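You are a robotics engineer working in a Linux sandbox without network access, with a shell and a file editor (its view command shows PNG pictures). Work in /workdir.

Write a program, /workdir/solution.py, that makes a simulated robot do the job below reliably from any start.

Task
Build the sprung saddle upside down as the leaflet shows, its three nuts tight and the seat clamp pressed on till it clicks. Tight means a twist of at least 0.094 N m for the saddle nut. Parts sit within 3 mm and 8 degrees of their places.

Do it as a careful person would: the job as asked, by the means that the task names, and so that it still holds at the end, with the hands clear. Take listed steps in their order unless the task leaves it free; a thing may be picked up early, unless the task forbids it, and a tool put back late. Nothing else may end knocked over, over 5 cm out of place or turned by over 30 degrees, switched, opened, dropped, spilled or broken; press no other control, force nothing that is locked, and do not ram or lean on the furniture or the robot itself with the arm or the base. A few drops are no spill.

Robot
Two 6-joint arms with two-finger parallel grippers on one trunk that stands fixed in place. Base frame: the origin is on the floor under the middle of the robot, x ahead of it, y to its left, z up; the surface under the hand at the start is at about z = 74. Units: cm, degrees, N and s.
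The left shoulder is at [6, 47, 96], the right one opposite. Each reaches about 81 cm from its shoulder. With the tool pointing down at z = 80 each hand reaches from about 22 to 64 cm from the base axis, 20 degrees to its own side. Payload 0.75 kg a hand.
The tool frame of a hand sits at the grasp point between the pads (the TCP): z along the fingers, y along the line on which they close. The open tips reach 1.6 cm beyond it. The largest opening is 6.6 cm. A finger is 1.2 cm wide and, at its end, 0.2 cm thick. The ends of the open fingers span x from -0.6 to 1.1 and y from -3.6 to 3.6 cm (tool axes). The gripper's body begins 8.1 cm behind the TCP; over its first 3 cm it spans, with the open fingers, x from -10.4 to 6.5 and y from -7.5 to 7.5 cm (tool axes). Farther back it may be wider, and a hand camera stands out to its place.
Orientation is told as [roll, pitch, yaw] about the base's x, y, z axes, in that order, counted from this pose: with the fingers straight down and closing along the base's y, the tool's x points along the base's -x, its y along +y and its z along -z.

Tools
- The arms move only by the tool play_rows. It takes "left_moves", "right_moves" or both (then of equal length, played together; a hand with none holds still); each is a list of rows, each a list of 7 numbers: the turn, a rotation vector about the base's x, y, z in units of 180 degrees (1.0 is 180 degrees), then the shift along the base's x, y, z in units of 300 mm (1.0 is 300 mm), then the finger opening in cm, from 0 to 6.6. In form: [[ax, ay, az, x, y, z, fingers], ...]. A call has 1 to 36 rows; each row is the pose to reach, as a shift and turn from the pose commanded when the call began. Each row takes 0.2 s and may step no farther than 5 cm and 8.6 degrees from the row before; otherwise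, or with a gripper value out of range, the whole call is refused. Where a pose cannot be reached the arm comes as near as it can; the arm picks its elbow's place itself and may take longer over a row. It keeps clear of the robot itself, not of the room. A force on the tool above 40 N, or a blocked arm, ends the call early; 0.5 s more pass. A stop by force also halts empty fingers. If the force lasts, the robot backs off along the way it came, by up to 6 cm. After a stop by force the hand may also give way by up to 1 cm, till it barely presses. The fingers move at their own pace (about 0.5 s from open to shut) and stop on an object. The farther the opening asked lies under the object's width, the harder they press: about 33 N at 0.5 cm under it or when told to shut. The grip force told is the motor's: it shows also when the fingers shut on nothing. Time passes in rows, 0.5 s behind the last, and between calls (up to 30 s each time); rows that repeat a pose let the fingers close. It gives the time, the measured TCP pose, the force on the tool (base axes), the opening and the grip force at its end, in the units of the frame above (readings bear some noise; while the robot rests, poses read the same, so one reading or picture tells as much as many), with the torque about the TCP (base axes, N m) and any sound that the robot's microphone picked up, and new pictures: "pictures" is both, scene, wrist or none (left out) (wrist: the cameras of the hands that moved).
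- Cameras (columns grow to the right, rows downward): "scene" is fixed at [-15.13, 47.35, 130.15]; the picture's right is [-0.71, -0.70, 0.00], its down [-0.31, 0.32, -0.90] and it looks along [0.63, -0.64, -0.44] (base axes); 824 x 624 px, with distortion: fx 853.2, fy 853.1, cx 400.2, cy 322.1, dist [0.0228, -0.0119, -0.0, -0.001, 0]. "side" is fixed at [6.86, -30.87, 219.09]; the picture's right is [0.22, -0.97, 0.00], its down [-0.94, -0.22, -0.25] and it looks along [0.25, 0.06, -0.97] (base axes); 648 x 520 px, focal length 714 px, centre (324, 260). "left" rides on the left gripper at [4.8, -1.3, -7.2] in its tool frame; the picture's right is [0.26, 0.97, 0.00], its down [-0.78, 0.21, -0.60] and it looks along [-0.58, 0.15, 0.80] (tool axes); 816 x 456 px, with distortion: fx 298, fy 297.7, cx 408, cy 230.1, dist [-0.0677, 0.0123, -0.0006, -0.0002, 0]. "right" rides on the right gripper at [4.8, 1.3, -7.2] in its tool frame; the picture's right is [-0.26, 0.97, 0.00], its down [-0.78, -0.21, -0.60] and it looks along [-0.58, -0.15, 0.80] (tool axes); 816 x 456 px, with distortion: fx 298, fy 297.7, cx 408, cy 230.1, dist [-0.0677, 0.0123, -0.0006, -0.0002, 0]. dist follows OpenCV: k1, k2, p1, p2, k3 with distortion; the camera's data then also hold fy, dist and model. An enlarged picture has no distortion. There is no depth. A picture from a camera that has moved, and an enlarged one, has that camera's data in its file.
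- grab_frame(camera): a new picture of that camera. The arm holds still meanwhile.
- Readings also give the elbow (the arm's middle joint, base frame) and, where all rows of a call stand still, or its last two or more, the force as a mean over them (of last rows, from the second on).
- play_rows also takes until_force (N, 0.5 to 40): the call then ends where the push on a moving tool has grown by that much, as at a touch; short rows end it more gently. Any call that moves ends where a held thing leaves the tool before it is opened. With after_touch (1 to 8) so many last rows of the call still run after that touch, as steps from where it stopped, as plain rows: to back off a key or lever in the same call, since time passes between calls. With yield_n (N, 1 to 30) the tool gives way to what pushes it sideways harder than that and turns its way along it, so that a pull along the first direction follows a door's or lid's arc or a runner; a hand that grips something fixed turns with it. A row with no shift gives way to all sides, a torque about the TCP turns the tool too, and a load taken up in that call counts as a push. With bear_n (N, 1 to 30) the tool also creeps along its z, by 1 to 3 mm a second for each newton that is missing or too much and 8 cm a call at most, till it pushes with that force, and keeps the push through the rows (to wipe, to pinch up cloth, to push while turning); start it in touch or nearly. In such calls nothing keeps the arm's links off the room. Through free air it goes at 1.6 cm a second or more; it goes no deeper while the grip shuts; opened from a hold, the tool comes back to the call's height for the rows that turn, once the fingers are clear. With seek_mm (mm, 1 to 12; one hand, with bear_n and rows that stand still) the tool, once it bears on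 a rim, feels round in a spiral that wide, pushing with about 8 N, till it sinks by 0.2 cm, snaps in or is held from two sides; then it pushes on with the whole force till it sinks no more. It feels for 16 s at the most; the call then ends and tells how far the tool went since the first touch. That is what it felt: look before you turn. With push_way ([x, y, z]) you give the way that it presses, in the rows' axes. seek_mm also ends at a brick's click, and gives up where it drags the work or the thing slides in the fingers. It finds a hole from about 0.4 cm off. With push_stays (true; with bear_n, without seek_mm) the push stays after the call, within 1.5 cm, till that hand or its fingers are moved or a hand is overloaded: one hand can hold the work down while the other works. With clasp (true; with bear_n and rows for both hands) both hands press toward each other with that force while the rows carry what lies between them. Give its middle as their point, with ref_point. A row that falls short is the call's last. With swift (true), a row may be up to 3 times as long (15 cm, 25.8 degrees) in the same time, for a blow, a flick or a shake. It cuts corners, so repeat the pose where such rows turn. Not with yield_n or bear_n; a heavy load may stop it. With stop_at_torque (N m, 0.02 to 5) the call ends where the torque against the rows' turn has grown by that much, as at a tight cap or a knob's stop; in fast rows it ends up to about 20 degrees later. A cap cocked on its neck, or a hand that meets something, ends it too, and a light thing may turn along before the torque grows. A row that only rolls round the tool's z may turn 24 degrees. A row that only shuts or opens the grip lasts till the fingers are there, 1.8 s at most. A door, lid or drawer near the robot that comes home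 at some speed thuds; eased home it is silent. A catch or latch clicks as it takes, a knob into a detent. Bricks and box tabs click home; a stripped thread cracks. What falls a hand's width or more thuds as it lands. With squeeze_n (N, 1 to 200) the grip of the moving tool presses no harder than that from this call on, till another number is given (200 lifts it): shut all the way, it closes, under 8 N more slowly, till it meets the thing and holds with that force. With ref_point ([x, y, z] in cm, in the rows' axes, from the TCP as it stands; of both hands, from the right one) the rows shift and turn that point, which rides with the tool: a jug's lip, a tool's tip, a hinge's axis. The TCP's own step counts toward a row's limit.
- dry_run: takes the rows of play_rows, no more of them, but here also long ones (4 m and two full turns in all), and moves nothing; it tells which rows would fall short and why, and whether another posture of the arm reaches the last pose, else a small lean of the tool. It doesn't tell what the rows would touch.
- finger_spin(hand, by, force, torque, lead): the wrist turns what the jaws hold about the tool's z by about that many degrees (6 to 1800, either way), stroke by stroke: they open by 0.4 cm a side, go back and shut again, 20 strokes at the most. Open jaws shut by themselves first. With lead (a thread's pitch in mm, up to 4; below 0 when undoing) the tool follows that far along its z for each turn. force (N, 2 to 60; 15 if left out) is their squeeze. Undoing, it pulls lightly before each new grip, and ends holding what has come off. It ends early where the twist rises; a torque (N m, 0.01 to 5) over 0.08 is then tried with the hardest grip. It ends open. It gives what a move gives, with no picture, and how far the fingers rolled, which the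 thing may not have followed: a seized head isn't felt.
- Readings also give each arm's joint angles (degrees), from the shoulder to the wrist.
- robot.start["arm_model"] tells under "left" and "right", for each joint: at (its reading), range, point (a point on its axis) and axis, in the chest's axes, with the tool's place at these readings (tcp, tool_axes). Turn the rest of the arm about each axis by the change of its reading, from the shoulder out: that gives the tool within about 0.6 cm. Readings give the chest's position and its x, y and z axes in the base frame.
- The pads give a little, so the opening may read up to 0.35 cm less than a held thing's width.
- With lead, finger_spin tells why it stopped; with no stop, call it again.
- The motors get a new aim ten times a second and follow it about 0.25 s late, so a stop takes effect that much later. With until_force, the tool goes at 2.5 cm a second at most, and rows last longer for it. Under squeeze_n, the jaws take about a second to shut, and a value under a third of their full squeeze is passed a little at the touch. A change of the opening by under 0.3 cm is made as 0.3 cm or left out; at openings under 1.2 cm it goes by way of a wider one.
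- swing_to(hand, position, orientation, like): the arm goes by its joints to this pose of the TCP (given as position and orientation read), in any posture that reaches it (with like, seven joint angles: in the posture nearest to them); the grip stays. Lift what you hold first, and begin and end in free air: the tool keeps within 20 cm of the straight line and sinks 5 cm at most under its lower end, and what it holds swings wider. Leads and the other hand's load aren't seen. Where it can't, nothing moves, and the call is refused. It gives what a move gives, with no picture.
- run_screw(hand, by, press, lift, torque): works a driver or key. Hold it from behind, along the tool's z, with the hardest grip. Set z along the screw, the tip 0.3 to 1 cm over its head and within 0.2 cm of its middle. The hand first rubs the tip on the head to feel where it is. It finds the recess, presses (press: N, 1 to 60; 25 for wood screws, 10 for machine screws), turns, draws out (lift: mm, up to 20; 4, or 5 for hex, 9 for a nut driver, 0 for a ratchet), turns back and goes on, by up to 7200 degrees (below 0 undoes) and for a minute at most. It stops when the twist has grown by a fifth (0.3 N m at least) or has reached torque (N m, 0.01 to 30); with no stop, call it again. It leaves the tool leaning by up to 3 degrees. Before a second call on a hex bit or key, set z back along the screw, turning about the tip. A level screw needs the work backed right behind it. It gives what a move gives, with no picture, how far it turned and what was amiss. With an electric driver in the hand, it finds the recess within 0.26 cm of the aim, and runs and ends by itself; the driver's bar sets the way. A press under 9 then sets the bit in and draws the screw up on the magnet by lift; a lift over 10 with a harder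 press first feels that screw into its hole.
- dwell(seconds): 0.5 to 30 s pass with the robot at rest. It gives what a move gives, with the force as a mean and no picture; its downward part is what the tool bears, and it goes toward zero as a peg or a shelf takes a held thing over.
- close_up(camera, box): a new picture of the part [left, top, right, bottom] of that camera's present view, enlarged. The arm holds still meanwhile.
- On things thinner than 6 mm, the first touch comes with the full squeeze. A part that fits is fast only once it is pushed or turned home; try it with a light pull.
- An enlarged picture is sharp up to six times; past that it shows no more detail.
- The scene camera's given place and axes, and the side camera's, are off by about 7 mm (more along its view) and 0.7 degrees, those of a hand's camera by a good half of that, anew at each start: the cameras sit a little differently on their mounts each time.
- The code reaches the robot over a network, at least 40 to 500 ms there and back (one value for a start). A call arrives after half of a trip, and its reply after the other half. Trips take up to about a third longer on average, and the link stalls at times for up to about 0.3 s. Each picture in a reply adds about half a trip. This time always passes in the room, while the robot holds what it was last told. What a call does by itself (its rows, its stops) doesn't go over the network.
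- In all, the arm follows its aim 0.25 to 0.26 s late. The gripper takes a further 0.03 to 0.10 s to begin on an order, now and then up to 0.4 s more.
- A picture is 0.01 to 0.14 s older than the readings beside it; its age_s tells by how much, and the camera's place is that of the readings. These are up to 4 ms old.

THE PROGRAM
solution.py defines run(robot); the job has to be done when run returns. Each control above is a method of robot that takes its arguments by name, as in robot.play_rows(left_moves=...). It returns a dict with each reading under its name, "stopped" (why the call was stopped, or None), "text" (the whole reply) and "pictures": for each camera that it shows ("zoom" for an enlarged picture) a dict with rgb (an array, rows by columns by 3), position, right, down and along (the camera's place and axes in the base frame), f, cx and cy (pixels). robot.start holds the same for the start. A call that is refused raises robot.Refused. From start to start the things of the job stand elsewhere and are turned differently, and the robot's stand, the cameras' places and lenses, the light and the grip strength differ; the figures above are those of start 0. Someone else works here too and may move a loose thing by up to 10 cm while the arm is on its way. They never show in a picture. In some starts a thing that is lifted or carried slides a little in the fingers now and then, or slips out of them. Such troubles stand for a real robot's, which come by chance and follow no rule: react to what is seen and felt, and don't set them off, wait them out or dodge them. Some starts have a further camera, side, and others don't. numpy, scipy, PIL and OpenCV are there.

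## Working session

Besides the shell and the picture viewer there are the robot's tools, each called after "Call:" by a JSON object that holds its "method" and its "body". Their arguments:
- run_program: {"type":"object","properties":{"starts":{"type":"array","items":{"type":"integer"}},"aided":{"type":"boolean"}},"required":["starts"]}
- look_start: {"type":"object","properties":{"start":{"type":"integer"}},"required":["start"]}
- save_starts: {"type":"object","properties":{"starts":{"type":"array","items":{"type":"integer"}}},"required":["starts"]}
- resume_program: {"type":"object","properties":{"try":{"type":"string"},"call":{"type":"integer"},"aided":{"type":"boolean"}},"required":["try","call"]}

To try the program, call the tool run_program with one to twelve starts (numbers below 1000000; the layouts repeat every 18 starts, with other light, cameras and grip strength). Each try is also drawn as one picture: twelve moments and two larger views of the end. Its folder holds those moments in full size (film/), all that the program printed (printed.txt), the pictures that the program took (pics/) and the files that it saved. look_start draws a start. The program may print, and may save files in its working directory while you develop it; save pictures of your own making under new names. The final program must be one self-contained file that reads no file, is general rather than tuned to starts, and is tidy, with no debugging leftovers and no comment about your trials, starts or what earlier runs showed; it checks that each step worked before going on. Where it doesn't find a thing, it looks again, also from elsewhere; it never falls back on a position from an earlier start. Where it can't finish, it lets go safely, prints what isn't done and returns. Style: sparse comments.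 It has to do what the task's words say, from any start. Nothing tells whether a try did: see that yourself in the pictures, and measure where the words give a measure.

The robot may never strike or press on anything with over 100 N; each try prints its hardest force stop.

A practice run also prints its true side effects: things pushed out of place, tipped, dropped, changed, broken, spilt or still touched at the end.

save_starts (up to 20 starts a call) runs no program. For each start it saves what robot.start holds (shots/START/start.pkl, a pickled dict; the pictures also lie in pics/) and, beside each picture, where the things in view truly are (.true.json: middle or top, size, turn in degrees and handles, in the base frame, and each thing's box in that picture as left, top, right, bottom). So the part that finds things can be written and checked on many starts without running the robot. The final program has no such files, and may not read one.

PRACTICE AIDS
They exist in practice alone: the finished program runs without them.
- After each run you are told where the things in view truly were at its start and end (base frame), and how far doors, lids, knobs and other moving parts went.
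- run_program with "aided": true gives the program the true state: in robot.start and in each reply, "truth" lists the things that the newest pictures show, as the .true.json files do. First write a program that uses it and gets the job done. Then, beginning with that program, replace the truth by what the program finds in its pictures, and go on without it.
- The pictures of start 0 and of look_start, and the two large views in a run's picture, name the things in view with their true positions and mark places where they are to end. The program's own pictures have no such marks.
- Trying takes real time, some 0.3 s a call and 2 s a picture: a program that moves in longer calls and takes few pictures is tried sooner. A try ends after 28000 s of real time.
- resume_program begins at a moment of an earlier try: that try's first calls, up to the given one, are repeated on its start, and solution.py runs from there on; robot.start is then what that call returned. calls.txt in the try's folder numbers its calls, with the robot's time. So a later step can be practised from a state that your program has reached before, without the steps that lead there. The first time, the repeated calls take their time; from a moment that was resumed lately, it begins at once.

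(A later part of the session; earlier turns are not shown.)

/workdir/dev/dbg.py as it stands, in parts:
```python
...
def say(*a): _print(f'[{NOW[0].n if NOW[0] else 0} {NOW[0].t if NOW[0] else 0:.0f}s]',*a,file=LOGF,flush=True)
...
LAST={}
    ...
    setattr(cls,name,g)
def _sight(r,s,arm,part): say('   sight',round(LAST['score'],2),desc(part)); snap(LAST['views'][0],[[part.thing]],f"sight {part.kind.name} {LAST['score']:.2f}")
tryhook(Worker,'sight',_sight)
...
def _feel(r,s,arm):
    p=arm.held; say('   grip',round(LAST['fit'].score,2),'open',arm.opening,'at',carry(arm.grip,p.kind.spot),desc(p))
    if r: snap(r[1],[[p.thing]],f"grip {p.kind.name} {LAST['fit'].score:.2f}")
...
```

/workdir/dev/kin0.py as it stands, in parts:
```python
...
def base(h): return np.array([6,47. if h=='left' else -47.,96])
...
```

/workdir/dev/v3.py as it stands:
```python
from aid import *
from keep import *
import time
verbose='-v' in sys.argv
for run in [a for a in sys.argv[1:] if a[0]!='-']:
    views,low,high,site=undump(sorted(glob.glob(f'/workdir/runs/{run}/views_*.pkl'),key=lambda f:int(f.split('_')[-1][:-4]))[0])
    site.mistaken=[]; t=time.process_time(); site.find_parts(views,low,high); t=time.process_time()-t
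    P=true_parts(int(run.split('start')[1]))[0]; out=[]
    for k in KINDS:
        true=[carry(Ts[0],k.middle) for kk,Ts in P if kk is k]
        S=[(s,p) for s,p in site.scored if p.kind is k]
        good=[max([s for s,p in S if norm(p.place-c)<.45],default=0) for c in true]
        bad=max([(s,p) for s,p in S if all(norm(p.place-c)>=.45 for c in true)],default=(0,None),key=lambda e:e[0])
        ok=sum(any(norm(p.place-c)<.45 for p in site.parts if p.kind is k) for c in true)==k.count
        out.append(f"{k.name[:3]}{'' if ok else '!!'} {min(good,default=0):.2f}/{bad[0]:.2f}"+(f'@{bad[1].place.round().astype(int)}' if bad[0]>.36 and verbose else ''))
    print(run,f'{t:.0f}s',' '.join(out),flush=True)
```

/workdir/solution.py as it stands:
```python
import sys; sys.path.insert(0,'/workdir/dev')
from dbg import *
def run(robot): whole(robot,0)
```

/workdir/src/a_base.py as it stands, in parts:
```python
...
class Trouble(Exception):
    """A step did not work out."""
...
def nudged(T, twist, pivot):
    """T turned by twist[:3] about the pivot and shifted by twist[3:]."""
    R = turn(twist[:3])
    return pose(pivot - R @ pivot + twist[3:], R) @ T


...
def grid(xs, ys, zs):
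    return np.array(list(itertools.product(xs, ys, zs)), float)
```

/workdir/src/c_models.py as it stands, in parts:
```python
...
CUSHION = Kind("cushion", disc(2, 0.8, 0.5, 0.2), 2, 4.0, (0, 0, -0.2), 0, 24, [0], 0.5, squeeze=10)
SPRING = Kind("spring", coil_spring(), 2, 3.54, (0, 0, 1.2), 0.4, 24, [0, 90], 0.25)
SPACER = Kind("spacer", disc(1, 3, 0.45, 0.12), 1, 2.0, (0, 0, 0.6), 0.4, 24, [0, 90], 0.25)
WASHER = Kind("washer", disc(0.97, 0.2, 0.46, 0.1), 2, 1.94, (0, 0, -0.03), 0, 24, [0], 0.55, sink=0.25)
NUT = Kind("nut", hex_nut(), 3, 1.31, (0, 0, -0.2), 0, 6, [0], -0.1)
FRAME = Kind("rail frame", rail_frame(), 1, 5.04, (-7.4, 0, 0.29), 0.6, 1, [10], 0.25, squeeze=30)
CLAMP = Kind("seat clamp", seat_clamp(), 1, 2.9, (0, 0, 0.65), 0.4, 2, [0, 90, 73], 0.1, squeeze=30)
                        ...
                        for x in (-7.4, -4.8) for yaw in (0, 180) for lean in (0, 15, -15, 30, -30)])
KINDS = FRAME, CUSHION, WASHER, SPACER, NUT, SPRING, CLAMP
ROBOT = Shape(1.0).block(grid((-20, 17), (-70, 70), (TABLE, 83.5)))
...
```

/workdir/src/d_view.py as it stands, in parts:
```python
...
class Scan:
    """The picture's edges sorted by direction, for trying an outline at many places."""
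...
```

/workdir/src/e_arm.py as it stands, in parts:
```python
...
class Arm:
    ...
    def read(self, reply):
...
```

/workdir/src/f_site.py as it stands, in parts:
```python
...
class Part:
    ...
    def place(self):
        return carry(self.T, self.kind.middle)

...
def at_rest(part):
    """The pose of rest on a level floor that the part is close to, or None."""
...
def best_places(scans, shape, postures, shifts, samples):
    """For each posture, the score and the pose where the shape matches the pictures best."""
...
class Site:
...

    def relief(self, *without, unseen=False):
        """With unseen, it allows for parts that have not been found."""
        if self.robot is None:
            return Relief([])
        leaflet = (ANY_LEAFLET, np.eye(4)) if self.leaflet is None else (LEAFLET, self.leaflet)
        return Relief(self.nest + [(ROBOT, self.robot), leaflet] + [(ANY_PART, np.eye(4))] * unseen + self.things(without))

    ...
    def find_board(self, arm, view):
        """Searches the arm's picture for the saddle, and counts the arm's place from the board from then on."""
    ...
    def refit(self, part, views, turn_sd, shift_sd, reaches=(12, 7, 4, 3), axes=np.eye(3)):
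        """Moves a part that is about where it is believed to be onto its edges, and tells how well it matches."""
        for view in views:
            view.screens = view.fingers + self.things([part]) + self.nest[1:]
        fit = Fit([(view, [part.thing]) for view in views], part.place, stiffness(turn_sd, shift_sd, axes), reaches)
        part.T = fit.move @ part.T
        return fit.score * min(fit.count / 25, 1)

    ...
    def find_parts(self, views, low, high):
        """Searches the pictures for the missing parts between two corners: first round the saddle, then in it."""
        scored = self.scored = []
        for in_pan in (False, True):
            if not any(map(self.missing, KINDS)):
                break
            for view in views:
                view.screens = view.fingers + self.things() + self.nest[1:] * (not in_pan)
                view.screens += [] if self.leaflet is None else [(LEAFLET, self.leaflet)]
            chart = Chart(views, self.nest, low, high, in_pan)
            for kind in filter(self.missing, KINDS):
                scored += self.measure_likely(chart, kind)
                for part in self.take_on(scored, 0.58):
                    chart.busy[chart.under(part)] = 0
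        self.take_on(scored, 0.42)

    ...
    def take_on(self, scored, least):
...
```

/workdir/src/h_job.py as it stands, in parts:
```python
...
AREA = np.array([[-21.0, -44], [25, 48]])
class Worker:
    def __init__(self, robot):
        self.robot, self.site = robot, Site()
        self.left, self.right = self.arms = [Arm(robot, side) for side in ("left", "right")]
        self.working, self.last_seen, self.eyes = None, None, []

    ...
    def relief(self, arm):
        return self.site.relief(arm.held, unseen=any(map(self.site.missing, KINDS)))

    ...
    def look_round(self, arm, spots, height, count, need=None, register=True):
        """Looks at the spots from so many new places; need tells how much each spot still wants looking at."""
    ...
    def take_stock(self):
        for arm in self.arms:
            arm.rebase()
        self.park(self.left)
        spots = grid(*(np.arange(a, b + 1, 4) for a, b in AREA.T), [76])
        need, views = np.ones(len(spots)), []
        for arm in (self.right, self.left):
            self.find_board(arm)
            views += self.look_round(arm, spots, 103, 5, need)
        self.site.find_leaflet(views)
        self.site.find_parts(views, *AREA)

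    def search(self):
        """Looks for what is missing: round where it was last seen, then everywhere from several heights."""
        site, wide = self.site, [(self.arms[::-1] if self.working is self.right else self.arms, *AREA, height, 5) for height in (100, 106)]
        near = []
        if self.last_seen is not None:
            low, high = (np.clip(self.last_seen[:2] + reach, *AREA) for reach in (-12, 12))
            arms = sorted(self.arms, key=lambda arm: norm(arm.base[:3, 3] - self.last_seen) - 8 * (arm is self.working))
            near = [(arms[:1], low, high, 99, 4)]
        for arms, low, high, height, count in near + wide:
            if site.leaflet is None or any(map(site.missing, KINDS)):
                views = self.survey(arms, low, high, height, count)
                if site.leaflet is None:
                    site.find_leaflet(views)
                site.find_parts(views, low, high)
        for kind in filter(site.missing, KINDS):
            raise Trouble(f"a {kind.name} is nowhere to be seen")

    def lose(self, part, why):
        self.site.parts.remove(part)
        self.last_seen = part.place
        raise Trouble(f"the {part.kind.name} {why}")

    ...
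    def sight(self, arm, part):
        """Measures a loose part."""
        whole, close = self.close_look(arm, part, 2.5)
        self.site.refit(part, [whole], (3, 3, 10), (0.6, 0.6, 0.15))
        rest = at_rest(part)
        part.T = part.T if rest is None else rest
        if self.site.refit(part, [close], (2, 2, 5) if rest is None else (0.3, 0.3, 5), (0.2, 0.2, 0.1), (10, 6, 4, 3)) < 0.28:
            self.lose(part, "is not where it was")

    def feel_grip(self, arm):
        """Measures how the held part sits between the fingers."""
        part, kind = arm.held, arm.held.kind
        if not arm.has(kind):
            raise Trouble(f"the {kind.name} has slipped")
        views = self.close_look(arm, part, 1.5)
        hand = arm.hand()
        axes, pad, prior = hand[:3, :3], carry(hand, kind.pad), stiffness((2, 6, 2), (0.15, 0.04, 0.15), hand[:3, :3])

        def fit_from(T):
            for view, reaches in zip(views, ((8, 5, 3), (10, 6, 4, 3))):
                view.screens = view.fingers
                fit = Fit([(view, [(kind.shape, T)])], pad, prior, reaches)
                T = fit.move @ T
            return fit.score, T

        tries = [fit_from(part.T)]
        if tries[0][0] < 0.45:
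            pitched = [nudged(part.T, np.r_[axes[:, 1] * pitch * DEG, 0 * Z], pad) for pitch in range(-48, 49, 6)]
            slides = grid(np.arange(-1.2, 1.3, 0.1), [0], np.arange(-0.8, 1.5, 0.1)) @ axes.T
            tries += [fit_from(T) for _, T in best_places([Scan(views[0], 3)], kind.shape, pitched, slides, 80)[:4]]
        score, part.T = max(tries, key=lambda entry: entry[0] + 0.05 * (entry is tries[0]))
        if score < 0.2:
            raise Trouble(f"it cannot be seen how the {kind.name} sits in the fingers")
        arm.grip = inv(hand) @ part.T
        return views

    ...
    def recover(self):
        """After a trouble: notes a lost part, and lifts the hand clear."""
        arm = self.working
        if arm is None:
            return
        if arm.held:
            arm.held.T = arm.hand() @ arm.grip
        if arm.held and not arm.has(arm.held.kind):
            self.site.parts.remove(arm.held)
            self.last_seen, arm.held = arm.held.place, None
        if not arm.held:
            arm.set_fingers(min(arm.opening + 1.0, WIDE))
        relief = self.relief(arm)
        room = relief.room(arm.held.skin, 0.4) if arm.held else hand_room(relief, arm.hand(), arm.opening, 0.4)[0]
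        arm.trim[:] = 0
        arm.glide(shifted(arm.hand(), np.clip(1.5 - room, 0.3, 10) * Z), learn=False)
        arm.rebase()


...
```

```bash
cd /workdir; python - <<'EOF'
def sub(p,*pairs):
    s=open(p).read()
    for a,b in zip(pairs[::2],pairs[1::2]):
        assert s.count(a)==1,(p,a,s.count(a)); s=s.replace(a,b)
    open(p,'w').write(s)
import inspect; open('dev/ed.py','w').write('''def sub(p,*pairs):
    p='/workdir/'+p; s=open(p).read()
    for a,b in zip(pairs[::2],pairs[1::2]):
        assert s.count(a)==1,(p,a,s.count(a)); s=s.replace(a,b)
    open(p,'w').write(s)
def between(p,a,b,new):
    p='/workdir/'+p; s=open(p).read(); assert s.count(a)==1,(a,s.count(a)); i=s.index(a); j=s.index(b,i+1) if b else len(s)
    open(p,'w').write(s[:i]+new+s[j:])
''')
sub('src/c_models.py','KINDS = FRAME, CUSHION, WASHER, SPACER, NUT, SPRING, CLAMP','KINDS = FRAME, CUSHION, SPRING, SPACER, WASHER, NUT, CLAMP')
sub('src/f_site.py','for in_pan in (False, True):','for in_pan in (False, True)[:1 + bool(self.mistaken)]:','self.take_on(scored, 0.58)','self.take_on(scored, 0.7)')
sub('src/h_job.py','self.site.relief(arm.held, unseen=any(map(self.site.missing, KINDS)))','self.site.relief(arm.held, unseen=True)',
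'''        self.site.parts.remove(part)
        self.last_seen = part.place
        raise Trouble(f"the {part.kind.name} {why}")''','''        self.site.lose(part)
        raise Trouble(f"the {part.kind.name} {why}")''',
'''            self.site.parts.remove(arm.held)
            self.last_seen, arm.held = arm.held.place, None''','''            self.site.lose(arm.held)
            arm.held = None''',
'self.working, self.last_seen, self.eyes = None, None, []','self.working, self.eyes = None, []',
'''        if self.last_seen is not None:
            low, high = (np.clip(self.last_seen[:2] + reach, *AREA) for reach in (-12, 12))
            arms = sorted(self.arms, key=lambda arm: norm(arm.base[:3, 3] - self.last_seen) - 8 * (arm is self.working))''',
'''        for _, place in site.mistaken[-1:]:
            low, high = (np.clip(place[:2] + reach, *AREA) for reach in (-13, 13))
            arms = sorted(self.arms, key=lambda arm: norm(arm.base[:3, 3] - place) - 8 * (arm is self.working))''',
'''            self.find_board(arm)
            views += self.look_round(arm, spots, 103, 5, need)''','''            views.append(self.find_board(arm))
            own = (spots[:, 1] - 5) * arm.sign > -4
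            views += self.look_round(arm, spots[own], 103, 5)''',
'need, views = np.ones(len(spots)), []\n        for arm in (self.right','views = []\n        for arm in (self.right',
'''        self.site.refit(part, [whole], (3, 3, 10), (0.6, 0.6, 0.15))
        rest = at_rest(part)
        part.T = part.T if rest is None else rest
        if self.site.refit(part, [close], (2, 2, 5) if rest is None else (0.3, 0.3, 5), (0.2, 0.2, 0.1), (10, 6, 4, 3)) < 0.28:
            self.lose(part, "is not where it was")''','''        believed = part.T

        def fit_from(T):
            part.T = T
            self.site.refit(part, [whole], (3, 3, 10), (0.6, 0.6, 0.15))
            rest = at_rest(part)
            part.T = part.T if rest is None else rest
            tilt = 2 if rest is None else 0.3
            return self.site.refit(part, [close], (tilt, tilt, 5), (0.2, 0.2, 0.1), (10, 6, 4, 3)), part.T

        tries = [fit_from(believed)]
        if tries[0][0] < 0.5:
            turned = [nudged(believed, np.r_[yaw * DEG * Z, 0 * Z], part.place) for yaw in range(-24, 25, 6)]
            steps = np.arange(-1.5, 1.6, 0.1)
            found = best_places([Scan(close, 6)], part.kind.shape, turned, grid(steps, steps, [0]), 80)
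            tries += [fit_from(T) for _, T in found[:3]]
        score, part.T = max(tries, key=lambda entry: entry[0])
        if score < 0.28:
            part.T = believed
            self.lose(part, "is not where it was")
        return score''')
sub('src/f_site.py','''    def relief(self, *without''','''    def lose(self, part):
        self.parts.remove(part)
        self.mistaken.append((part.kind, part.place))

    def relief(self, *without''')
sub('src/h_job.py','''            raise Trouble(f"it cannot be seen how the {kind.name} sits in the fingers")
''','''            raise Trouble(f"it cannot be seen how the {kind.name} sits in the fingers")
        self.score = score
''')
sub('dev/dbg.py',"def _sight(r,s,arm,part): say('   sight',round(LAST['score'],2)","def _sight(r,s,arm,part): say('   sight',round(r or LAST['score'],2)","round(LAST['fit'].score,2),'open'","r and round(s.score,2),'open'")
EOF
(python dev/v3.py 019_start{0,1,3} & python dev/v3.py 019_start{4,11,14}; wait); sed -i 's/whole(robot,0)/whole(robot)/' solution.py
```

```text
019_start0 11s rai 0.72/0.00 cus 0.78/0.35 spr 0.63/0.40 spa 0.88/0.65 was 0.99/0.44 nut 0.59/0.45 sea 0.60/0.44
019_start4 12s rai 0.64/0.16 cus 0.80/0.41 spr 0.74/0.46 spa 0.77/0.47 was 1.02/0.44 nut 0.66/0.39 sea 0.58/0.31
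019_start11 12s rai 0.70/0.53 cus 0.79/0.41 spr 0.59/0.41 spa 0.74/0.48 was 0.95/0.53 nut 0.54/0.31 sea 0.61/0.36
019_start1 13s rai 0.73/0.00 cus 0.80/0.47 spr!! 0.48/0.48 spa 0.98/0.46 was 1.01/0.45 nut 0.61/0.48 sea 0.66/0.33
019_start14 11s rai 0.76/0.50 cus 0.79/0.38 spr 0.71/0.39 spa 0.79/0.48 was 1.02/0.48 nut 0.62/0.33 sea 0.68/0.42
019_start3 12s rai 0.74/0.39 cus 0.84/0.40 spr 0.62/0.31 spa 0.85/0.43 was 0.99/0.48 nut 0.60/0.45 sea 0.61/0.41
```

Call:
{"method": "run_program", "body": {"starts": [2,6,8,13], "aided": true}}

```text
start 2: the program ran to its end; ended at 1374 s after 975 calls; force stops 0; side effects: none; picture: runs/020_start2/film.png
truly, at the start (base frame, cm): spring cushion middle [47.8, 25.6, 74.4], turned -10.0 degrees; coil spring middle [49.3, 19.4, 77.4], turned 103.0 degrees; saddle washer middle [41.0, 17.0, 75.8], turned -90.0 degrees; spring cushion middle [48.6, 6.9, 75.3], turned 32.0 degrees; coil spring middle [55.7, 8.7, 77.4], turned -90.0 degrees; saddle washer middle [41.0, 11.5, 75.8], turned -90.0 degrees; nose spacer middle [30.7, 7.3, 76.4], turned 20.0 degrees; rail frame middle [49.3, -40.6, 74.9], turned 10.0 degrees; saddle nut middle [34.0, 17.0, 76.0], turned -90.0 degrees; saddle nut middle [34.0, 11.5, 76.0], turned -90.0 degrees; saddle nut middle [34.0, 6.0, 76.0], turned -90.0 degrees; seat clamp middle [30.6, -29.1, 76.4], turned -51.0 degrees; saddle top middle [44.1, -11.0, 80.5], turned -90.0 degrees; saddle board middle [44.5, -12.0, 76.4], turned -90.0 degrees; saddle leaflet middle [73.8, -12.4, 87.3], turned -96.0 degrees
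truly, at the end (base frame, cm): spring cushion middle [53.5, -3.7, 78.9], turned 77.0 degrees; coil spring middle [53.0, -15.2, 81.8], turned 53.0 degrees; saddle washer middle [53.6, -3.7, 84.9], turned 132.0 degrees; spring cushion middle [53.0, -15.2, 78.9], turned -30.0 degrees; coil spring middle [53.5, -3.7, 81.8], turned -78.0 degrees; saddle washer middle [52.9, -15.3, 84.9], turned 170.0 degrees; nose spacer middle [37.2, -8.7, 80.0], turned 3.0 degrees; rail frame middle [45.3, -9.1, 83.2], turned -93.0 degrees; saddle nut middle [53.0, -15.3, 85.3], turned 155.0 degrees; saddle nut middle [37.3, -8.7, 82.4], turned -74.0 degrees; saddle nut middle [53.5, -3.7, 85.3], turned -147.0 degrees; seat clamp middle [31.5, -27.0, 76.4], turned -53.0 degrees
[303 432s] >> the right arm stopped in row 4 (right hand): the held thing left the tool; the commanded pose is now the measured one
[392 570s] >> the washer did not go on
[409 586s] >> the washer did not go on
[590 844s] >> the right hand does not get to its place
[601 862s] >> the right hand does not get to its place
[624 883s] >> nut on the left stud: tightened with 0.15 N m
[632 896s] >> the nut has moved
[713 1005s] >> the right hand does not get to its place
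[791 1125s] >> nut on the right stud: tightened with 0.19 N m
[799 1138s] >> the nut has moved
[856 1205s] >> the nut did not go on
[953 1345s] >> the nut is not seen on its stud
[960 1353s] >> the nut is not seen on its stud
[967 1359s] >> the nut is not seen on its stud
[974 1366s] >> the nut is not seen on its stud
[974 1366s] >> gave up (the nut is not seen on its stud); not done: nut on the nose stud, seat clamp

start 6: the program ran to its end; ended at 1079 s after 801 calls; force stops 0; side effects: none; picture: runs/020_start6/film.png
truly, at the start (base frame, cm): spring cushion middle [38.7, 22.7, 74.4], turned 96.0 degrees; coil spring middle [51.9, 19.8, 75.8], turned 4.0 degrees; saddle washer middle [36.0, 12.0, 75.8], turned -90.0 degrees; spring cushion middle [45.7, -2.0, 75.3], turned 177.0 degrees; coil spring middle [50.7, 3.7, 77.4], turned -90.0 degrees; saddle washer middle [36.0, 6.5, 75.8], turned -90.0 degrees; nose spacer middle [37.3, -2.6, 76.4], turned -113.0 degrees; rail frame middle [42.8, -45.8, 75.0], turned 178.0 degrees; saddle nut middle [29.0, 12.0, 76.0], turned -90.0 degrees; saddle nut middle [29.0, 6.5, 76.0], turned -90.0 degrees; saddle nut middle [29.0, 1.0, 76.0], turned -90.0 degrees; seat clamp middle [29.5, -29.5, 76.6], turned -90.0 degrees; saddle top middle [39.1, -16.0, 80.5], turned -90.0 degrees; saddle board middle [39.5, -17.0, 76.4], turned -90.0 degrees; saddle leaflet middle [67.2, -15.5, 87.3], turned -91.0 degrees
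truly, at the end (base frame, cm): spring cushion middle [46.0, -10.3, 78.9], turned -55.0 degrees; coil spring middle [46.0, -10.4, 81.8], turned -82.0 degrees; saddle washer middle [46.0, -10.3, 84.9], turned -90.0 degrees; spring cushion middle [46.1, -21.9, 78.9], turned -47.0 degrees; coil spring middle [46.0, -21.9, 81.8], turned -59.0 degrees; saddle washer middle [46.0, -22.0, 84.9], turned -108.0 degrees; nose spacer middle [30.0, -16.2, 80.0], turned -99.0 degrees; rail frame middle [38.0, -16.2, 83.2], turned -90.0 degrees; saddle nut middle [30.0, -16.2, 82.3], turned -59.0 degrees; saddle nut middle [46.1, -21.9, 85.3], turned -129.0 degrees; saddle nut middle [46.0, -10.3, 85.3], turned -34.0 degrees; seat clamp middle [38.6, -16.2, 85.7], turned -90.0 degrees
[471 632s] >> nut on the left stud: tightened with 0.16 N m
[607 825s] >> nut on the right stud: tightened with 0.15 N m
[731 999s] >> nut on the nose stud: tightened with 0.19 N m
[773 1049s] >> the seat clamp did not click

start 8: the program ran to its end; ended at 562 s after 456 calls; force stops 0; side effects: sad washer1 is still touched; picture: runs/020_start8/film.png
truly, at the start (base frame, cm): spring cushion middle [52.6, 15.1, 75.3], turned 12.0 degrees; coil spring middle [39.6, 19.8, 76.5], turned 135.0 degrees; saddle washer middle [46.0, 12.0, 75.8], turned -90.0 degrees; spring cushion middle [54.2, 1.5, 75.3], turned 0.0 degrees; coil spring middle [59.9, -0.6, 77.4], turned 104.0 degrees; saddle washer middle [46.0, 6.5, 75.8], turned -90.0 degrees; nose spacer middle [31.7, -17.7, 75.0], turned -89.0 degrees; rail frame middle [43.8, -44.5, 75.4], turned -70.0 degrees; saddle nut middle [39.0, 12.0, 76.0], turned -90.0 degrees; saddle nut middle [39.0, 6.5, 76.0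], turned -90.0 degrees; saddle nut middle [39.0, 1.0, 76.0], turned -90.0 degrees; seat clamp middle [39.5, -29.5, 76.6], turned -90.0 degrees; saddle top middle [49.1, -16.0, 80.5], turned -90.0 degrees; saddle board middle [49.5, -17.0, 76.4], turned -90.0 degrees
truly, at the end (base frame, cm): spring cushion middle [56.8, -10.4, 78.9], turned -33.0 degrees; coil spring middle [56.8, -22.0, 81.8], turned 49.0 degrees; saddle washer middle [46.0, 12.0, 75.8], turned -90.0 degrees; spring cushion middle [56.8, -22.0, 78.9], turned 45.0 degrees; coil spring middle [56.8, -10.4, 81.8], turned 103.0 degrees; saddle washer middle [57.8, -21.3, 92.1], turned -96.0 degrees; nose spacer middle [40.8, -16.2, 80.0], turned 42.0 degrees; rail frame middle [48.9, -16.2, 83.2], turned -90.0 degrees; saddle nut middle [39.0, 12.0, 76.0], turned -90.0 degrees; seat clamp middle [39.5, -29.5, 76.6], turned -90.0 degrees; saddle top middle [49.2, -16.2, 80.5], turned -90.0 degrees; saddle board middle [49.5, -17.0, 76.4], turned -90.0 degrees; saddle leaflet middle [80.3, -8.5, 87.3], turned -83.0 degrees
wn
[428 539s] >> there is no place to put the washer down
[432 542s] >> there is no place to put the washer down
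[436 544s] >> there is no place to put the washer down
[438 547s] >> there is no place to put the washer down
[442 549s] >> there is no place to put the washer down
[446 552s] >> there is no place to put the washer down
[450 554s] >> there is no place to put the washer down
[452 557s] >> there is no place to put the washer down
[452 557s] >> gave up (there is no place to put the washer down); not done: washer on the right stud, washer on the left stud, nut on the left stud, nut on the right stud, nut on the nose stud, seat clamp
[452 557s] >> there is no place to put the washer down
[454 559s] >> there is no place to put the washer down
[456 562s] >> there is no place to put the washer down
[456 562s] >> the hand could not be cleared (there is no place to put the washer down)

start 13: the program ran to its end; ended at 1364 s after 1054 calls; force stops 0; side effects: none; picture: runs/020_start13/film.png
truly, at the start (base frame, cm): spring cushion middle [40.2, 26.7, 74.4], turned -171.0 degrees; coil spring middle [47.9, 16.2, 77.4], turned 7.0 degrees; saddle washer middle [41.0, 17.0, 75.8], turned -90.0 degrees; spring cushion middle [48.0, 8.7, 75.3], turned -90.0 degrees; coil spring middle [57.4, 4.4, 77.4], turned -79.0 degrees; saddle washer middle [41.0, 11.5, 75.8], turned -90.0 degrees; nose spacer middle [41.0, 6.0, 76.4], turned -90.0 degrees; rail frame middle [46.9, -38.7, 75.8], turned 85.0 degrees; saddle nut middle [34.0, 17.0, 76.0], turned -90.0 degrees; saddle nut middle [34.0, 11.5, 76.0], turned -90.0 degrees; saddle nut middle [34.0, 6.0, 76.0], turned -90.0 degrees; seat clamp middle [34.5, -24.5, 76.6], turned -90.0 degrees; saddle top middle [44.1, -11.0, 80.5], turned -90.0 degrees; saddle board middle [44.5, -12.0, 76.4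], turned -90.0 degrees; saddle leaflet middle [73.4, -9.4, 87.3], turned -86.0 degrees
truly, at the end (base frame, cm): spring cushion middle [51.4, -16.8, 78.9], turned 64.0 degrees; coil spring middle [51.5, -16.9, 81.8], turned -38.0 degrees; saddle washer middle [51.6, -5.2, 84.9], turned -53.0 degrees; spring cushion middle [51.6, -5.2, 78.9], turned -120.0 degrees; coil spring middle [51.6, -5.3, 81.8], turned -80.0 degrees; saddle washer middle [51.4, -16.8, 84.9], turned -144.0 degrees; nose spacer middle [35.5, -10.9, 80.0], turned -60.0 degrees; rail frame middle [43.6, -10.9, 83.2], turned -91.0 degrees; saddle nut middle [51.5, -16.8, 85.3], turned 169.0 degrees; saddle nut middle [35.5, -10.8, 82.3], turned -66.0 degrees; saddle nut middle [51.6, -5.2, 85.3], turned -154.0 degrees; seat clamp middle [44.2, -10.9, 85.7], turned -91.0 degrees
[100 156s] >> the cushion did not go on
[656 832s] >> nut on the left stud: tightened with 0.21 N m
[727 922s] >> the right hand does not get to its place
[810 1046s] >> nut on the right stud: tightened with 0.16 N m
[872 1120s] >> the nut did not go on
[986 1290s] >> nut on the nose stud: tightened with 0.24 N m
[1023 1329s] >> the seat clamp did not go on
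```

```bash
cd /workdir; cat > dev/lg.sh <<'EOF'
#!/bin/bash
# run lo hi [extra grep -v pattern]
awk -v lo=$2 -v hi=$3 '{n=substr($1,2)+0; if(n>=lo&&n<=hi)print}' /workdir/runs/$1/log.txt | grep -Ev "${4:- reg [lr]}" | sed -E 's/ +/ /g; s/\[ /[/g; s/ \]/]/g; s/np.float64//g' | cut -c1-${W:-170}
EOF
chmod +x dev/lg.sh; dev/lg.sh 020_start2 270 470 ' reg [lr]|found'
```

```text
[272 393s] grip 0.58 open 5.08 at [2.9 -0.02 1.16] rail frame [-1.14 1.23 86.75] yaw -1 tilt 1.1 err [-0.04 0.03 0.05] yaw -90.0 tilt 2
[276 400s] settled 4 [[-0.4, 0.1, -1.2], [-0.2, 0.1, -1.0], [-0.4, -0.2, -0.8]]
[278 400s] grip 0.68 open 5.08 at [2.87 -0.01 1.16] rail frame [-1.05 1.1 85.57] yaw 0 tilt 2.4 err [-0.05 0. 0.07] yaw -90.0 tilt 2
[281 405s] settled 3 [[-0.2, 0.2, -0.4], [-0.0, 0.2, -0.1], [-0.2, -0.1, 0.3]]
[282 407s] lowered to 1.0 [0.06 0.91] [-3.5, -4.0, -4.9]
[284 407s] grip 0.67 open 5.08 at [2.85 -0.01 1.31] rail frame [-1.05 1.07 84.08] yaw -0 tilt 2.8 err [0.05 0.07 -0.02] yaw -90.0 tilt 2
[285 409s] lowered to 0.25 [0.02 0.34] [3.9, 2.3, -1.4]
[289 413s] seat 0.68 rail frame [-1.05 1.14 83.23] yaw -0 tilt 0.8 err [0.05 0.04 0.03] yaw -90.0 tilt 0 saddle [-0.26 0.13] -0.31
[289 413s] >> done: rail frame
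[290 414s] CHECKPOINT 6 washer on the right stud cpu 29
[292 414s] pick right washer [-3.51 23.53 75.84] yaw 0 tilt 2.5 err [-0.01 0.03 0.04] yaw -90.0 tilt 0 lean 33 q [60. 61. 50. -9. 38. 23.]
[295 418s] sight 0.52 washer [-3.53 23.53 75.85] yaw -0 tilt 0.1 err [-0.03 0.03 0.05] yaw -90.0 tilt 0
[296 421s] settled 1 [[1.2, -0.1, 3.4]]
[299 425s] settled 3 [[0.1, 0.5, 0.3]]
[303 432s] >> the right arm stopped in row 4 (right hand): the held thing left the tool; the commanded pose is now the measured one
[303 432s] recover
[306 436s] survey ['left'] [-16.43 10.59] [9.57 36.59] 99 4
[315 462s] find_parts cpu 0.6 missing [] leaflet (array([29.48, -0.45]), -6)
[318 469s] pick right washer [-3.52 23.46 75.82] yaw -0 tilt 1.6 err [-0.02 0.06 0.02] yaw -101.0 tilt 0 lean 34 q [55. 61. 51. 19. 37. -31.]
[321 475s] sight 0.5 washer [-3.55 23.42 75.78] yaw -0 tilt 0.0 err [-0.05 0.02 -0.02] yaw -101.0 tilt 0
[322 478s] settled 1 [[-0.6, -0.4, -1.9]]
[326 484s] settled 4 [[0.1, -0.4, 1.0]]
[332 491s] grip 0.63 open 1.93 at [0.53 -0. 1.56] washer [-3.43 23.56 79.07] yaw -0 tilt 0.7 err [-0.03 0.06 0.07] yaw -108.0 tilt 1
[336 495s] grip 0.65 open 1.93 at [0.55 -0.01 1.56] washer [7.03 -4.54 88.46] yaw -75 tilt 0.3 err [0.03 0.06 0.06] yaw 177.0 tilt 0
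[337 498s] settled 1 [[0.8, 0.8, -0.4]]
[339 498s] grip 0.67 open 1.93 at [0.54 -0.01 1.58] washer [6.88 -4.63 86.78] yaw -75 tilt 0.2 err [0.08 0.07 0.08] yaw 177.0 tilt 0
[345 507s] settled 6 [[-0.1, 0.3, 0.2]]
[347 511s] lowered to 0.55 [0.2 0.91] [0.3, -1.8, 4.0]
[349 511s] grip 0.56 open 1.93 at [0.45 -0.02 1.6] washer [7.03 -4.68 85.8] yaw -70 tilt 41.3 err [0.13 0.02 -0.] yaw 173.0 tilt 41
[350 516s] lowered to 0.55 [0.12 0.77] [5.3, 2.1, 1.1]
[354 519s] seat 0.8 washer [6.97 -4.7 84.89] yaw -0 tilt 1.8 err [0.07 -0. -0.01] yaw 174.0 tilt 0 saddle [-0.24 0.11] 0.01
[354 519s] >> done: washer on the right stud
[355 521s] CHECKPOINT 7 washer on the left stud cpu 31
[358 525s] pick left washer [-3.51 29.02 75.84] yaw 0 tilt 0.9 err [-0.01 0.02 0.04] yaw -90.0 tilt 0 lean 34 q [-53. 46. 81. 32. 72. -131.]
[361 530s] sight 0.5 washer [-3.54 29.06 75.81] yaw -18 tilt 0.1 err [-0.04 0.06 0.01] yaw -90.0 tilt 0
[363 534s] settled 2 [[0.0, -0.4, 1.9]]
[371 546s] settled 8 [[0.6, -0.3, 0.8]]
[377 552s] grip 0.49 open 1.89 at [0.63 0.04 1.61] washer [-3.49 28.96 78.95] yaw -18 tilt 0.5 err [0.01 0.06 0.05] yaw -90.0 tilt 0
[381 557s] grip 0.65 open 1.89 at [0.66 0.04 1.6] washer [7.03 6.81 88.69] yaw -120 tilt 0.2 err [0.03 0.01 -0.01] yaw 168.0 tilt 0
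[382 560s] settled 1 [[-0.0, 0.5, 0.2]]
[384 560s] grip 0.62 open 1.89 at [0.65 0.04 1.6] washer [7.04 6.96 86.89] yaw -120 tilt 0.1 err [0.04 -0.04 -0.01] yaw 168.0 tilt 0
[388 566s] settled 4 [[0.3, -0.1, 0.3]]
[390 570s] lowered to 0.55 [0.27 1.05] [-2.5, 3.4, 0.3]
[392 570s] grip 0.43 open 1.89 at [0.36 0.08 2.14] washer [7.63 6.37 85.74] yaw -119 tilt 16.7 err [0.53 -0.43 -0.26] yaw 168.0 tilt 18
[392 570s] >> the washer did not go on
[392 570s] recover
[396 573s] grip 0.42 open 1.89 at [0.41 0.08 2.05] washer [7.61 6.29 88.12] yaw -119 tilt 15.9 err [0.41 -0.31 -0.28] yaw 167.0 tilt 18
[400 577s] grip 0.55 open 1.89 at [0.47 0.06 1.96] washer [7.23 6.89 88.77] yaw -151 tilt 0.8 err [0.23 -0.51 -0.13] yaw 135.0 tilt 2
[401 579s] settled 1 [[0.2, -0.2, -0.4]]
[403 579s] grip 0.24 open 1.89 at [0.57 0.09 1.9] washer [7.13 6.87 86.82] yaw -150 tilt 0.6 err [0.13 -0.33 -0.18] yaw 135.0 tilt 1
[405 583s] settled 2 [[-0.4, -0.3, -0.4]]
[407 586s] lowered to 0.55 [0.21 1.04] [-0.6, -1.9, 1.4]
[409 586s] grip 0.56 open 1.89 at [0.55 0.06 1.8] washer [7.18 6.6 86.04] yaw -151 tilt 2.3 err [0.18 -0.3 -0.06] yaw 135.0 tilt 2
[409 586s] >> the washer did not go on
[409 586s] recover
[413 590s] grip 0.77 open 1.89 at [0.66 0.04 1.56] washer [7.18 6.79 87.92] yaw -151 tilt 2.1 err [0.08 -0.11 0.02] yaw 135.0 tilt 2
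[417 592s] grip 0.78 open 1.89 at [0.69 0.03 1.51] washer [7.19 6.98 88.34] yaw -150 tilt 0.4 err [-0.01 -0.02 0.04] yaw 135.0 tilt 1
[418 594s] settled 1 [[0.2, 1.4, -1.2]]
[420 594s] grip 0.81 open 1.89 at [0.7 0.03 1.48] washer [7.14 6.97 86.74] yaw -151 tilt 0.4 err [0.04 -0.03 0.04] yaw 135.0 tilt 0
[428 606s] settled 8 [[-0.0, 0.2, 1.6]]
[429 608s] lowered to 0.55 [0.04 0.66] [-3.5, 2.4, -0.7]
[431 608s] grip 0.73 open 1.89 at [0.7 0.03 1.47] washer [7.13 6.8 85.61] yaw -151 tilt 0.0 err [0.03 -0. 0.01] yaw 135.0 tilt 0
[435 612s] seat 0.89 washer [7.13 6.77 84.89] yaw -1 tilt 0.2 err [0.03 -0.03 -0.01] yaw 135.0 tilt 0 saddle [-0.17 0.07] -0.73
[435 612s] >> done: washer on the left stud
[436 614s] CHECKPOINT 8 nut on the left stud cpu 33
[439 619s] pick right nut [-10.53 18. 76.1] yaw 61 tilt 8.1 err [-0.03 -0. 0.1] yaw -90.0 tilt 0 lean 18 q [60. 51. 65. 6. 47. -3.]
[442 625s] sight 0.72 nut [-10.52 18. 76.06] yaw 60 tilt 0.1 err [-0.02 0. 0.06] yaw -90.0 tilt 0
[443 628s] settled 1 [[-1.7, 1.0, -1.5]]
[447 634s] settled 4 [[-0.3, -0.1, 0.6]]
[452 640s] grip 0.69 open 1.23 at [0.82 -0. 1.75] nut [-10.46 18.14 79.23] yaw 60 tilt 0.5 err [-0.06 0.04 0.03] yaw -90.0 tilt 0
[456 644s] grip 0.73 open 1.23 at [0.82 0. 1.75] nut [6.93 6.67 87.65] yaw 44 tilt 0.3 err [-0.07 -0.03 0.05] yaw -106.0 tilt 1
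[458 647s] settled 2 [[-0.6, -0.8, 0.5]]
[460 647s] grip 0.71 open 1.23 at [0.82 0. 1.75] nut [6.99 6.72 87.08] yaw 44 tilt 0.1 err [-0.01 -0.08 0.08] yaw -106.0 tilt 0
[468 660s] settled 8 [[-0.3, -0.6, 0.4]]
[469 661s] lowered to -0.1 [0.01 0.09] [2.2, 2.4, 2.7]
```

```bash
cd /workdir; dev/lg.sh 020_start2 471 650 ' reg [lr]|found' | sed 's/tilt 0$//; s/ yaw [-0-9]* tilt [0-9.]* err/ e/'; echo ...; dev/lg.sh 020_start2 925 970 | sed 's/tilt 0$//'
```

```text
[471 661s] grip 0.72 open 1.23 at [0.81 -0. 1.75] nut [7. 6.77 86.14] e [0. -0.03 0.04] yaw -106.0 
[475 665s] seat 0.78 nut [7.01 6.79 86.12] e [0.01 -0.01 0.02] yaw -106.0 tilt 0 saddle [-0.27 0.05] -0.55
[479 671s] nut 0.66 behind -0.1 nut [7.04 6.79 86.19] e [0.04 -0.01 0.09] yaw -106.0 
[483 678s] settled 4 [[0.0, 0.4, 1.1]]
[485 683s] stroke 272 False twist 0.034 open 1.26
[489 688s] nut 0.63 behind 0.6 nut [7. 6.8 86.02] e [-0. -0.1 0.02] yaw -17.0 
[490 690s] settled 1 [[-0.5, 0.5, -0.1]]
[492 696s] stroke 301 False twist -0.014 open 1.29
[496 700s] nut 0.67 behind -1.2 nut [6.81 6.8 85.95] e [0.11 -0.1 0.05] yaw 42.0 
[498 704s] settled 2 [[-0.3, -0.4, 0.5]]
[500 709s] stroke 300 False twist 0.023 open 1.23
[504 714s] nut 0.65 behind -0.4 nut [6.73 6.78 85.79] e [0.03 -0.02 -0.01] yaw 102.0 
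[507 719s] settled 3 [[-0.1, -0.0, -0.8]]
[509 724s] stroke 300 False twist 0.016 open 1.26
[513 729s] nut 0.67 behind -0.2 nut [6.81 6.79 85.74] e [0.11 -0.11 0.04] yaw 163.0 
[516 734s] settled 3 [[0.5, -0.0, -0.3]]
[518 739s] stroke 301 False twist 0.026 open 1.23
[522 744s] nut 0.77 behind -0.1 nut [6.75 6.81 85.58] e [0.05 0.01 0.08] yaw -137.0 
[523 746s] settled 1 [[0.8, -0.2, 0.5]]
[526 757s] stroke 300 True twist 0.08 open 0.7
[530 762s] nut 0.78 behind 23.6 nut [6.77 6.81 85.55] e [0.07 0.01 0.05] yaw -54.0 
[533 765s] nut 0.81 behind 0.2 nut [6.71 6.82 85.53] e [0.01 0.02 0.03] yaw -54.0 
[535 768s] settled 2 [[0.5, 0.4, 0.8]]
[539 772s] trial 0.046 open 1.23
[543 775s] nut 0.86 behind -0.2 nut [6.71 6.79 85.54] e [0.01 -0.01 0.14] yaw -61.0 
[544 777s] settled 1 [[-0.1, 0.7, -0.5]]
[546 786s] stroke 257 True twist 0.091 open 0.73
[550 791s] nut 0.74 behind 20.5 nut [6.74 6.77 85.45] e [0.04 -0.03 0.05] yaw 63.0 
[553 794s] nut 0.76 behind 0.1 nut [6.67 6.8 85.44] e [-0.03 -0. 0.04] yaw 63.0 
[557 800s] settled 4 [[0.7, 0.5, 3.1]]
[561 804s] trial 0.031 open 1.23
[565 808s] nut 0.78 behind -0.1 nut [6.72 6.77 85.49] e [0.02 -0.03 0.09] yaw 56.0 
[568 813s] settled 3 [[-0.2, -0.2, -0.5]]
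[570 821s] stroke 313 True stopped twist -0.021 open 1.23
[574 823s] nut 0.83 behind 0.4 nut [6.7 6.81 85.36] e [-0. 0.01 0.06] yaw -129.0 
[578 829s] settled 4 [[0.1, -0.8, -2.8]]
[582 833s] trial 0.134 open 1.23
[585 837s] reg FAILED
[586 837s] nut 0.21 behind 0.4 nut [7.85 6.98 85.34] e [0.45 0.18 0.04] yaw -135.0 
[590 844s] >> the right hand does not get to its place
[590 844s] recover
[596 855s] reg FAILED
[597 855s] nut 0.89 behind 0.1 nut [8.66 7.22 85.37] e [1.06 0.52 0.07] yaw -136.0 
[601 862s] >> the right hand does not get to its place
[601 862s] recover
[607 868s] reg FAILED
[608 868s] nut 0.85 behind 0.1 nut [8.65 7.2 85.35] e [1.05 0.5 0.05] yaw -136.0 
[610 872s] settled 2 [[0.5, -0.5, 0.4]]
[612 874s] stroke 92 True stopped twist -0.096 open 1.23
[616 876s] nut 0.15 behind 0.3 nut [8.64 7.2 85.33] e [1.04 0.5 0.03] yaw -141.0 
[617 878s] settled 1 [[-0.2, -0.4, -1.0]]
[621 882s] trial 0.19 open 1.23
[623 883s] reg FAILED
[624 883s] nut 0.58 behind -3.5 nut [8.54 7.21 85.31] e [1.04 0.51 0.01] yaw -145.0 
[624 883s] >> nut on the left stud: tightened with 0.15 N m
[625 886s] >> done: nut on the left stud
[626 887s] CHECKPOINT 9 nut on the right stud cpu 37
[629 892s] pick left nut [-10.51 29.02 76.07] e [-0.51 -0.18 0.07] yaw -91.0 tilt 0 lean 2 q [-45. 31. 104. -4. 47. -44.]
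[631 896s] reg FAILED
[632 896s] sight 0.76 nut [-8.97 29.67 76.09] e [1.03 0.47 0.09] yaw -91.0 
[632 896s] >> the nut has moved
[632 896s] recover
[637 901s] pick left nut [-8.97 29.67 76.09] e [1.03 0.47 0.09] yaw -91.0 tilt 0 lean 0 q [-44. 32. 102. -1. 47. 15.]
[639 904s] reg FAILED
[640 904s] sight 0.76 nut [-8.93 29.69 76.1] e [1.07 0.49 0.1] yaw -91.0 
[641 907s] settled 1 [[1.2, -0.2, -0.3]]
[644 911s] settled 3 [[-0.1, 0.2, 0.3]]
[648 916s] reg FAILED
[649 916s] grip 0.68 open 1.23 at [0.38 0.02 1.69] nut [-8.98 29.68 79.14] e [1.12 0.48 0.14] yaw -91.0 
[649 916s] set_down left (array([-12. , 12. , 75.22]), (0.0))
...
[925 1307s] settled 4 [[1.4, 0.5, -1.3]]
[927 1312s] stroke 301 False twist -0.008 open 1.26
[930 1317s] reg FAILED
[931 1317s] nut 0.7 behind -1.1 nut [-8.03 1.78 82.65] yaw 140 tilt 0.0 err [1.17 0.58 0.15] yaw -70.0 
[935 1323s] settled 4 [[1.2, 1.3, -1.3]]
[937 1329s] stroke 301 False stopped twist -0.01 open 1.26
[940 1332s] reg FAILED
[941 1332s] nut 0.81 behind 1.5 nut [-7.92 1.9 82.53] yaw -154 tilt 0.0 err [0.98 0.6 0.13] yaw -4.0 
[945 1338s] settled 4 [[-2.0, 0.8, -1.2]]
[949 1342s] trial 0.004 open 1.19
[952 1345s] reg FAILED
[953 1345s] nut 0.03 behind None nut [-7.92 1.9 82.53] yaw -162 tilt 0.0 err [0.78 0.3 0.13] yaw -81.0 
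[953 1345s] >> the nut is not seen on its stud
[953 1345s] recover
[959 1353s] reg FAILED
[960 1353s] nut 0.11 behind None nut [-7.92 1.9 82.53] yaw -162 tilt 0.0 err [0.68 0.3 0.13] yaw -74.0 
[960 1353s] >> the nut is not seen on its stud
[960 1353s] recover
[966 1359s] reg FAILED
[967 1359s] nut 0.1 behind None nut [-7.92 1.9 82.53] yaw -162 tilt 0.0 err [0.68 0.3 0.13] yaw -74.0 
[967 1359s] >> the nut is not seen on its stud
[967 1359s] recover
```

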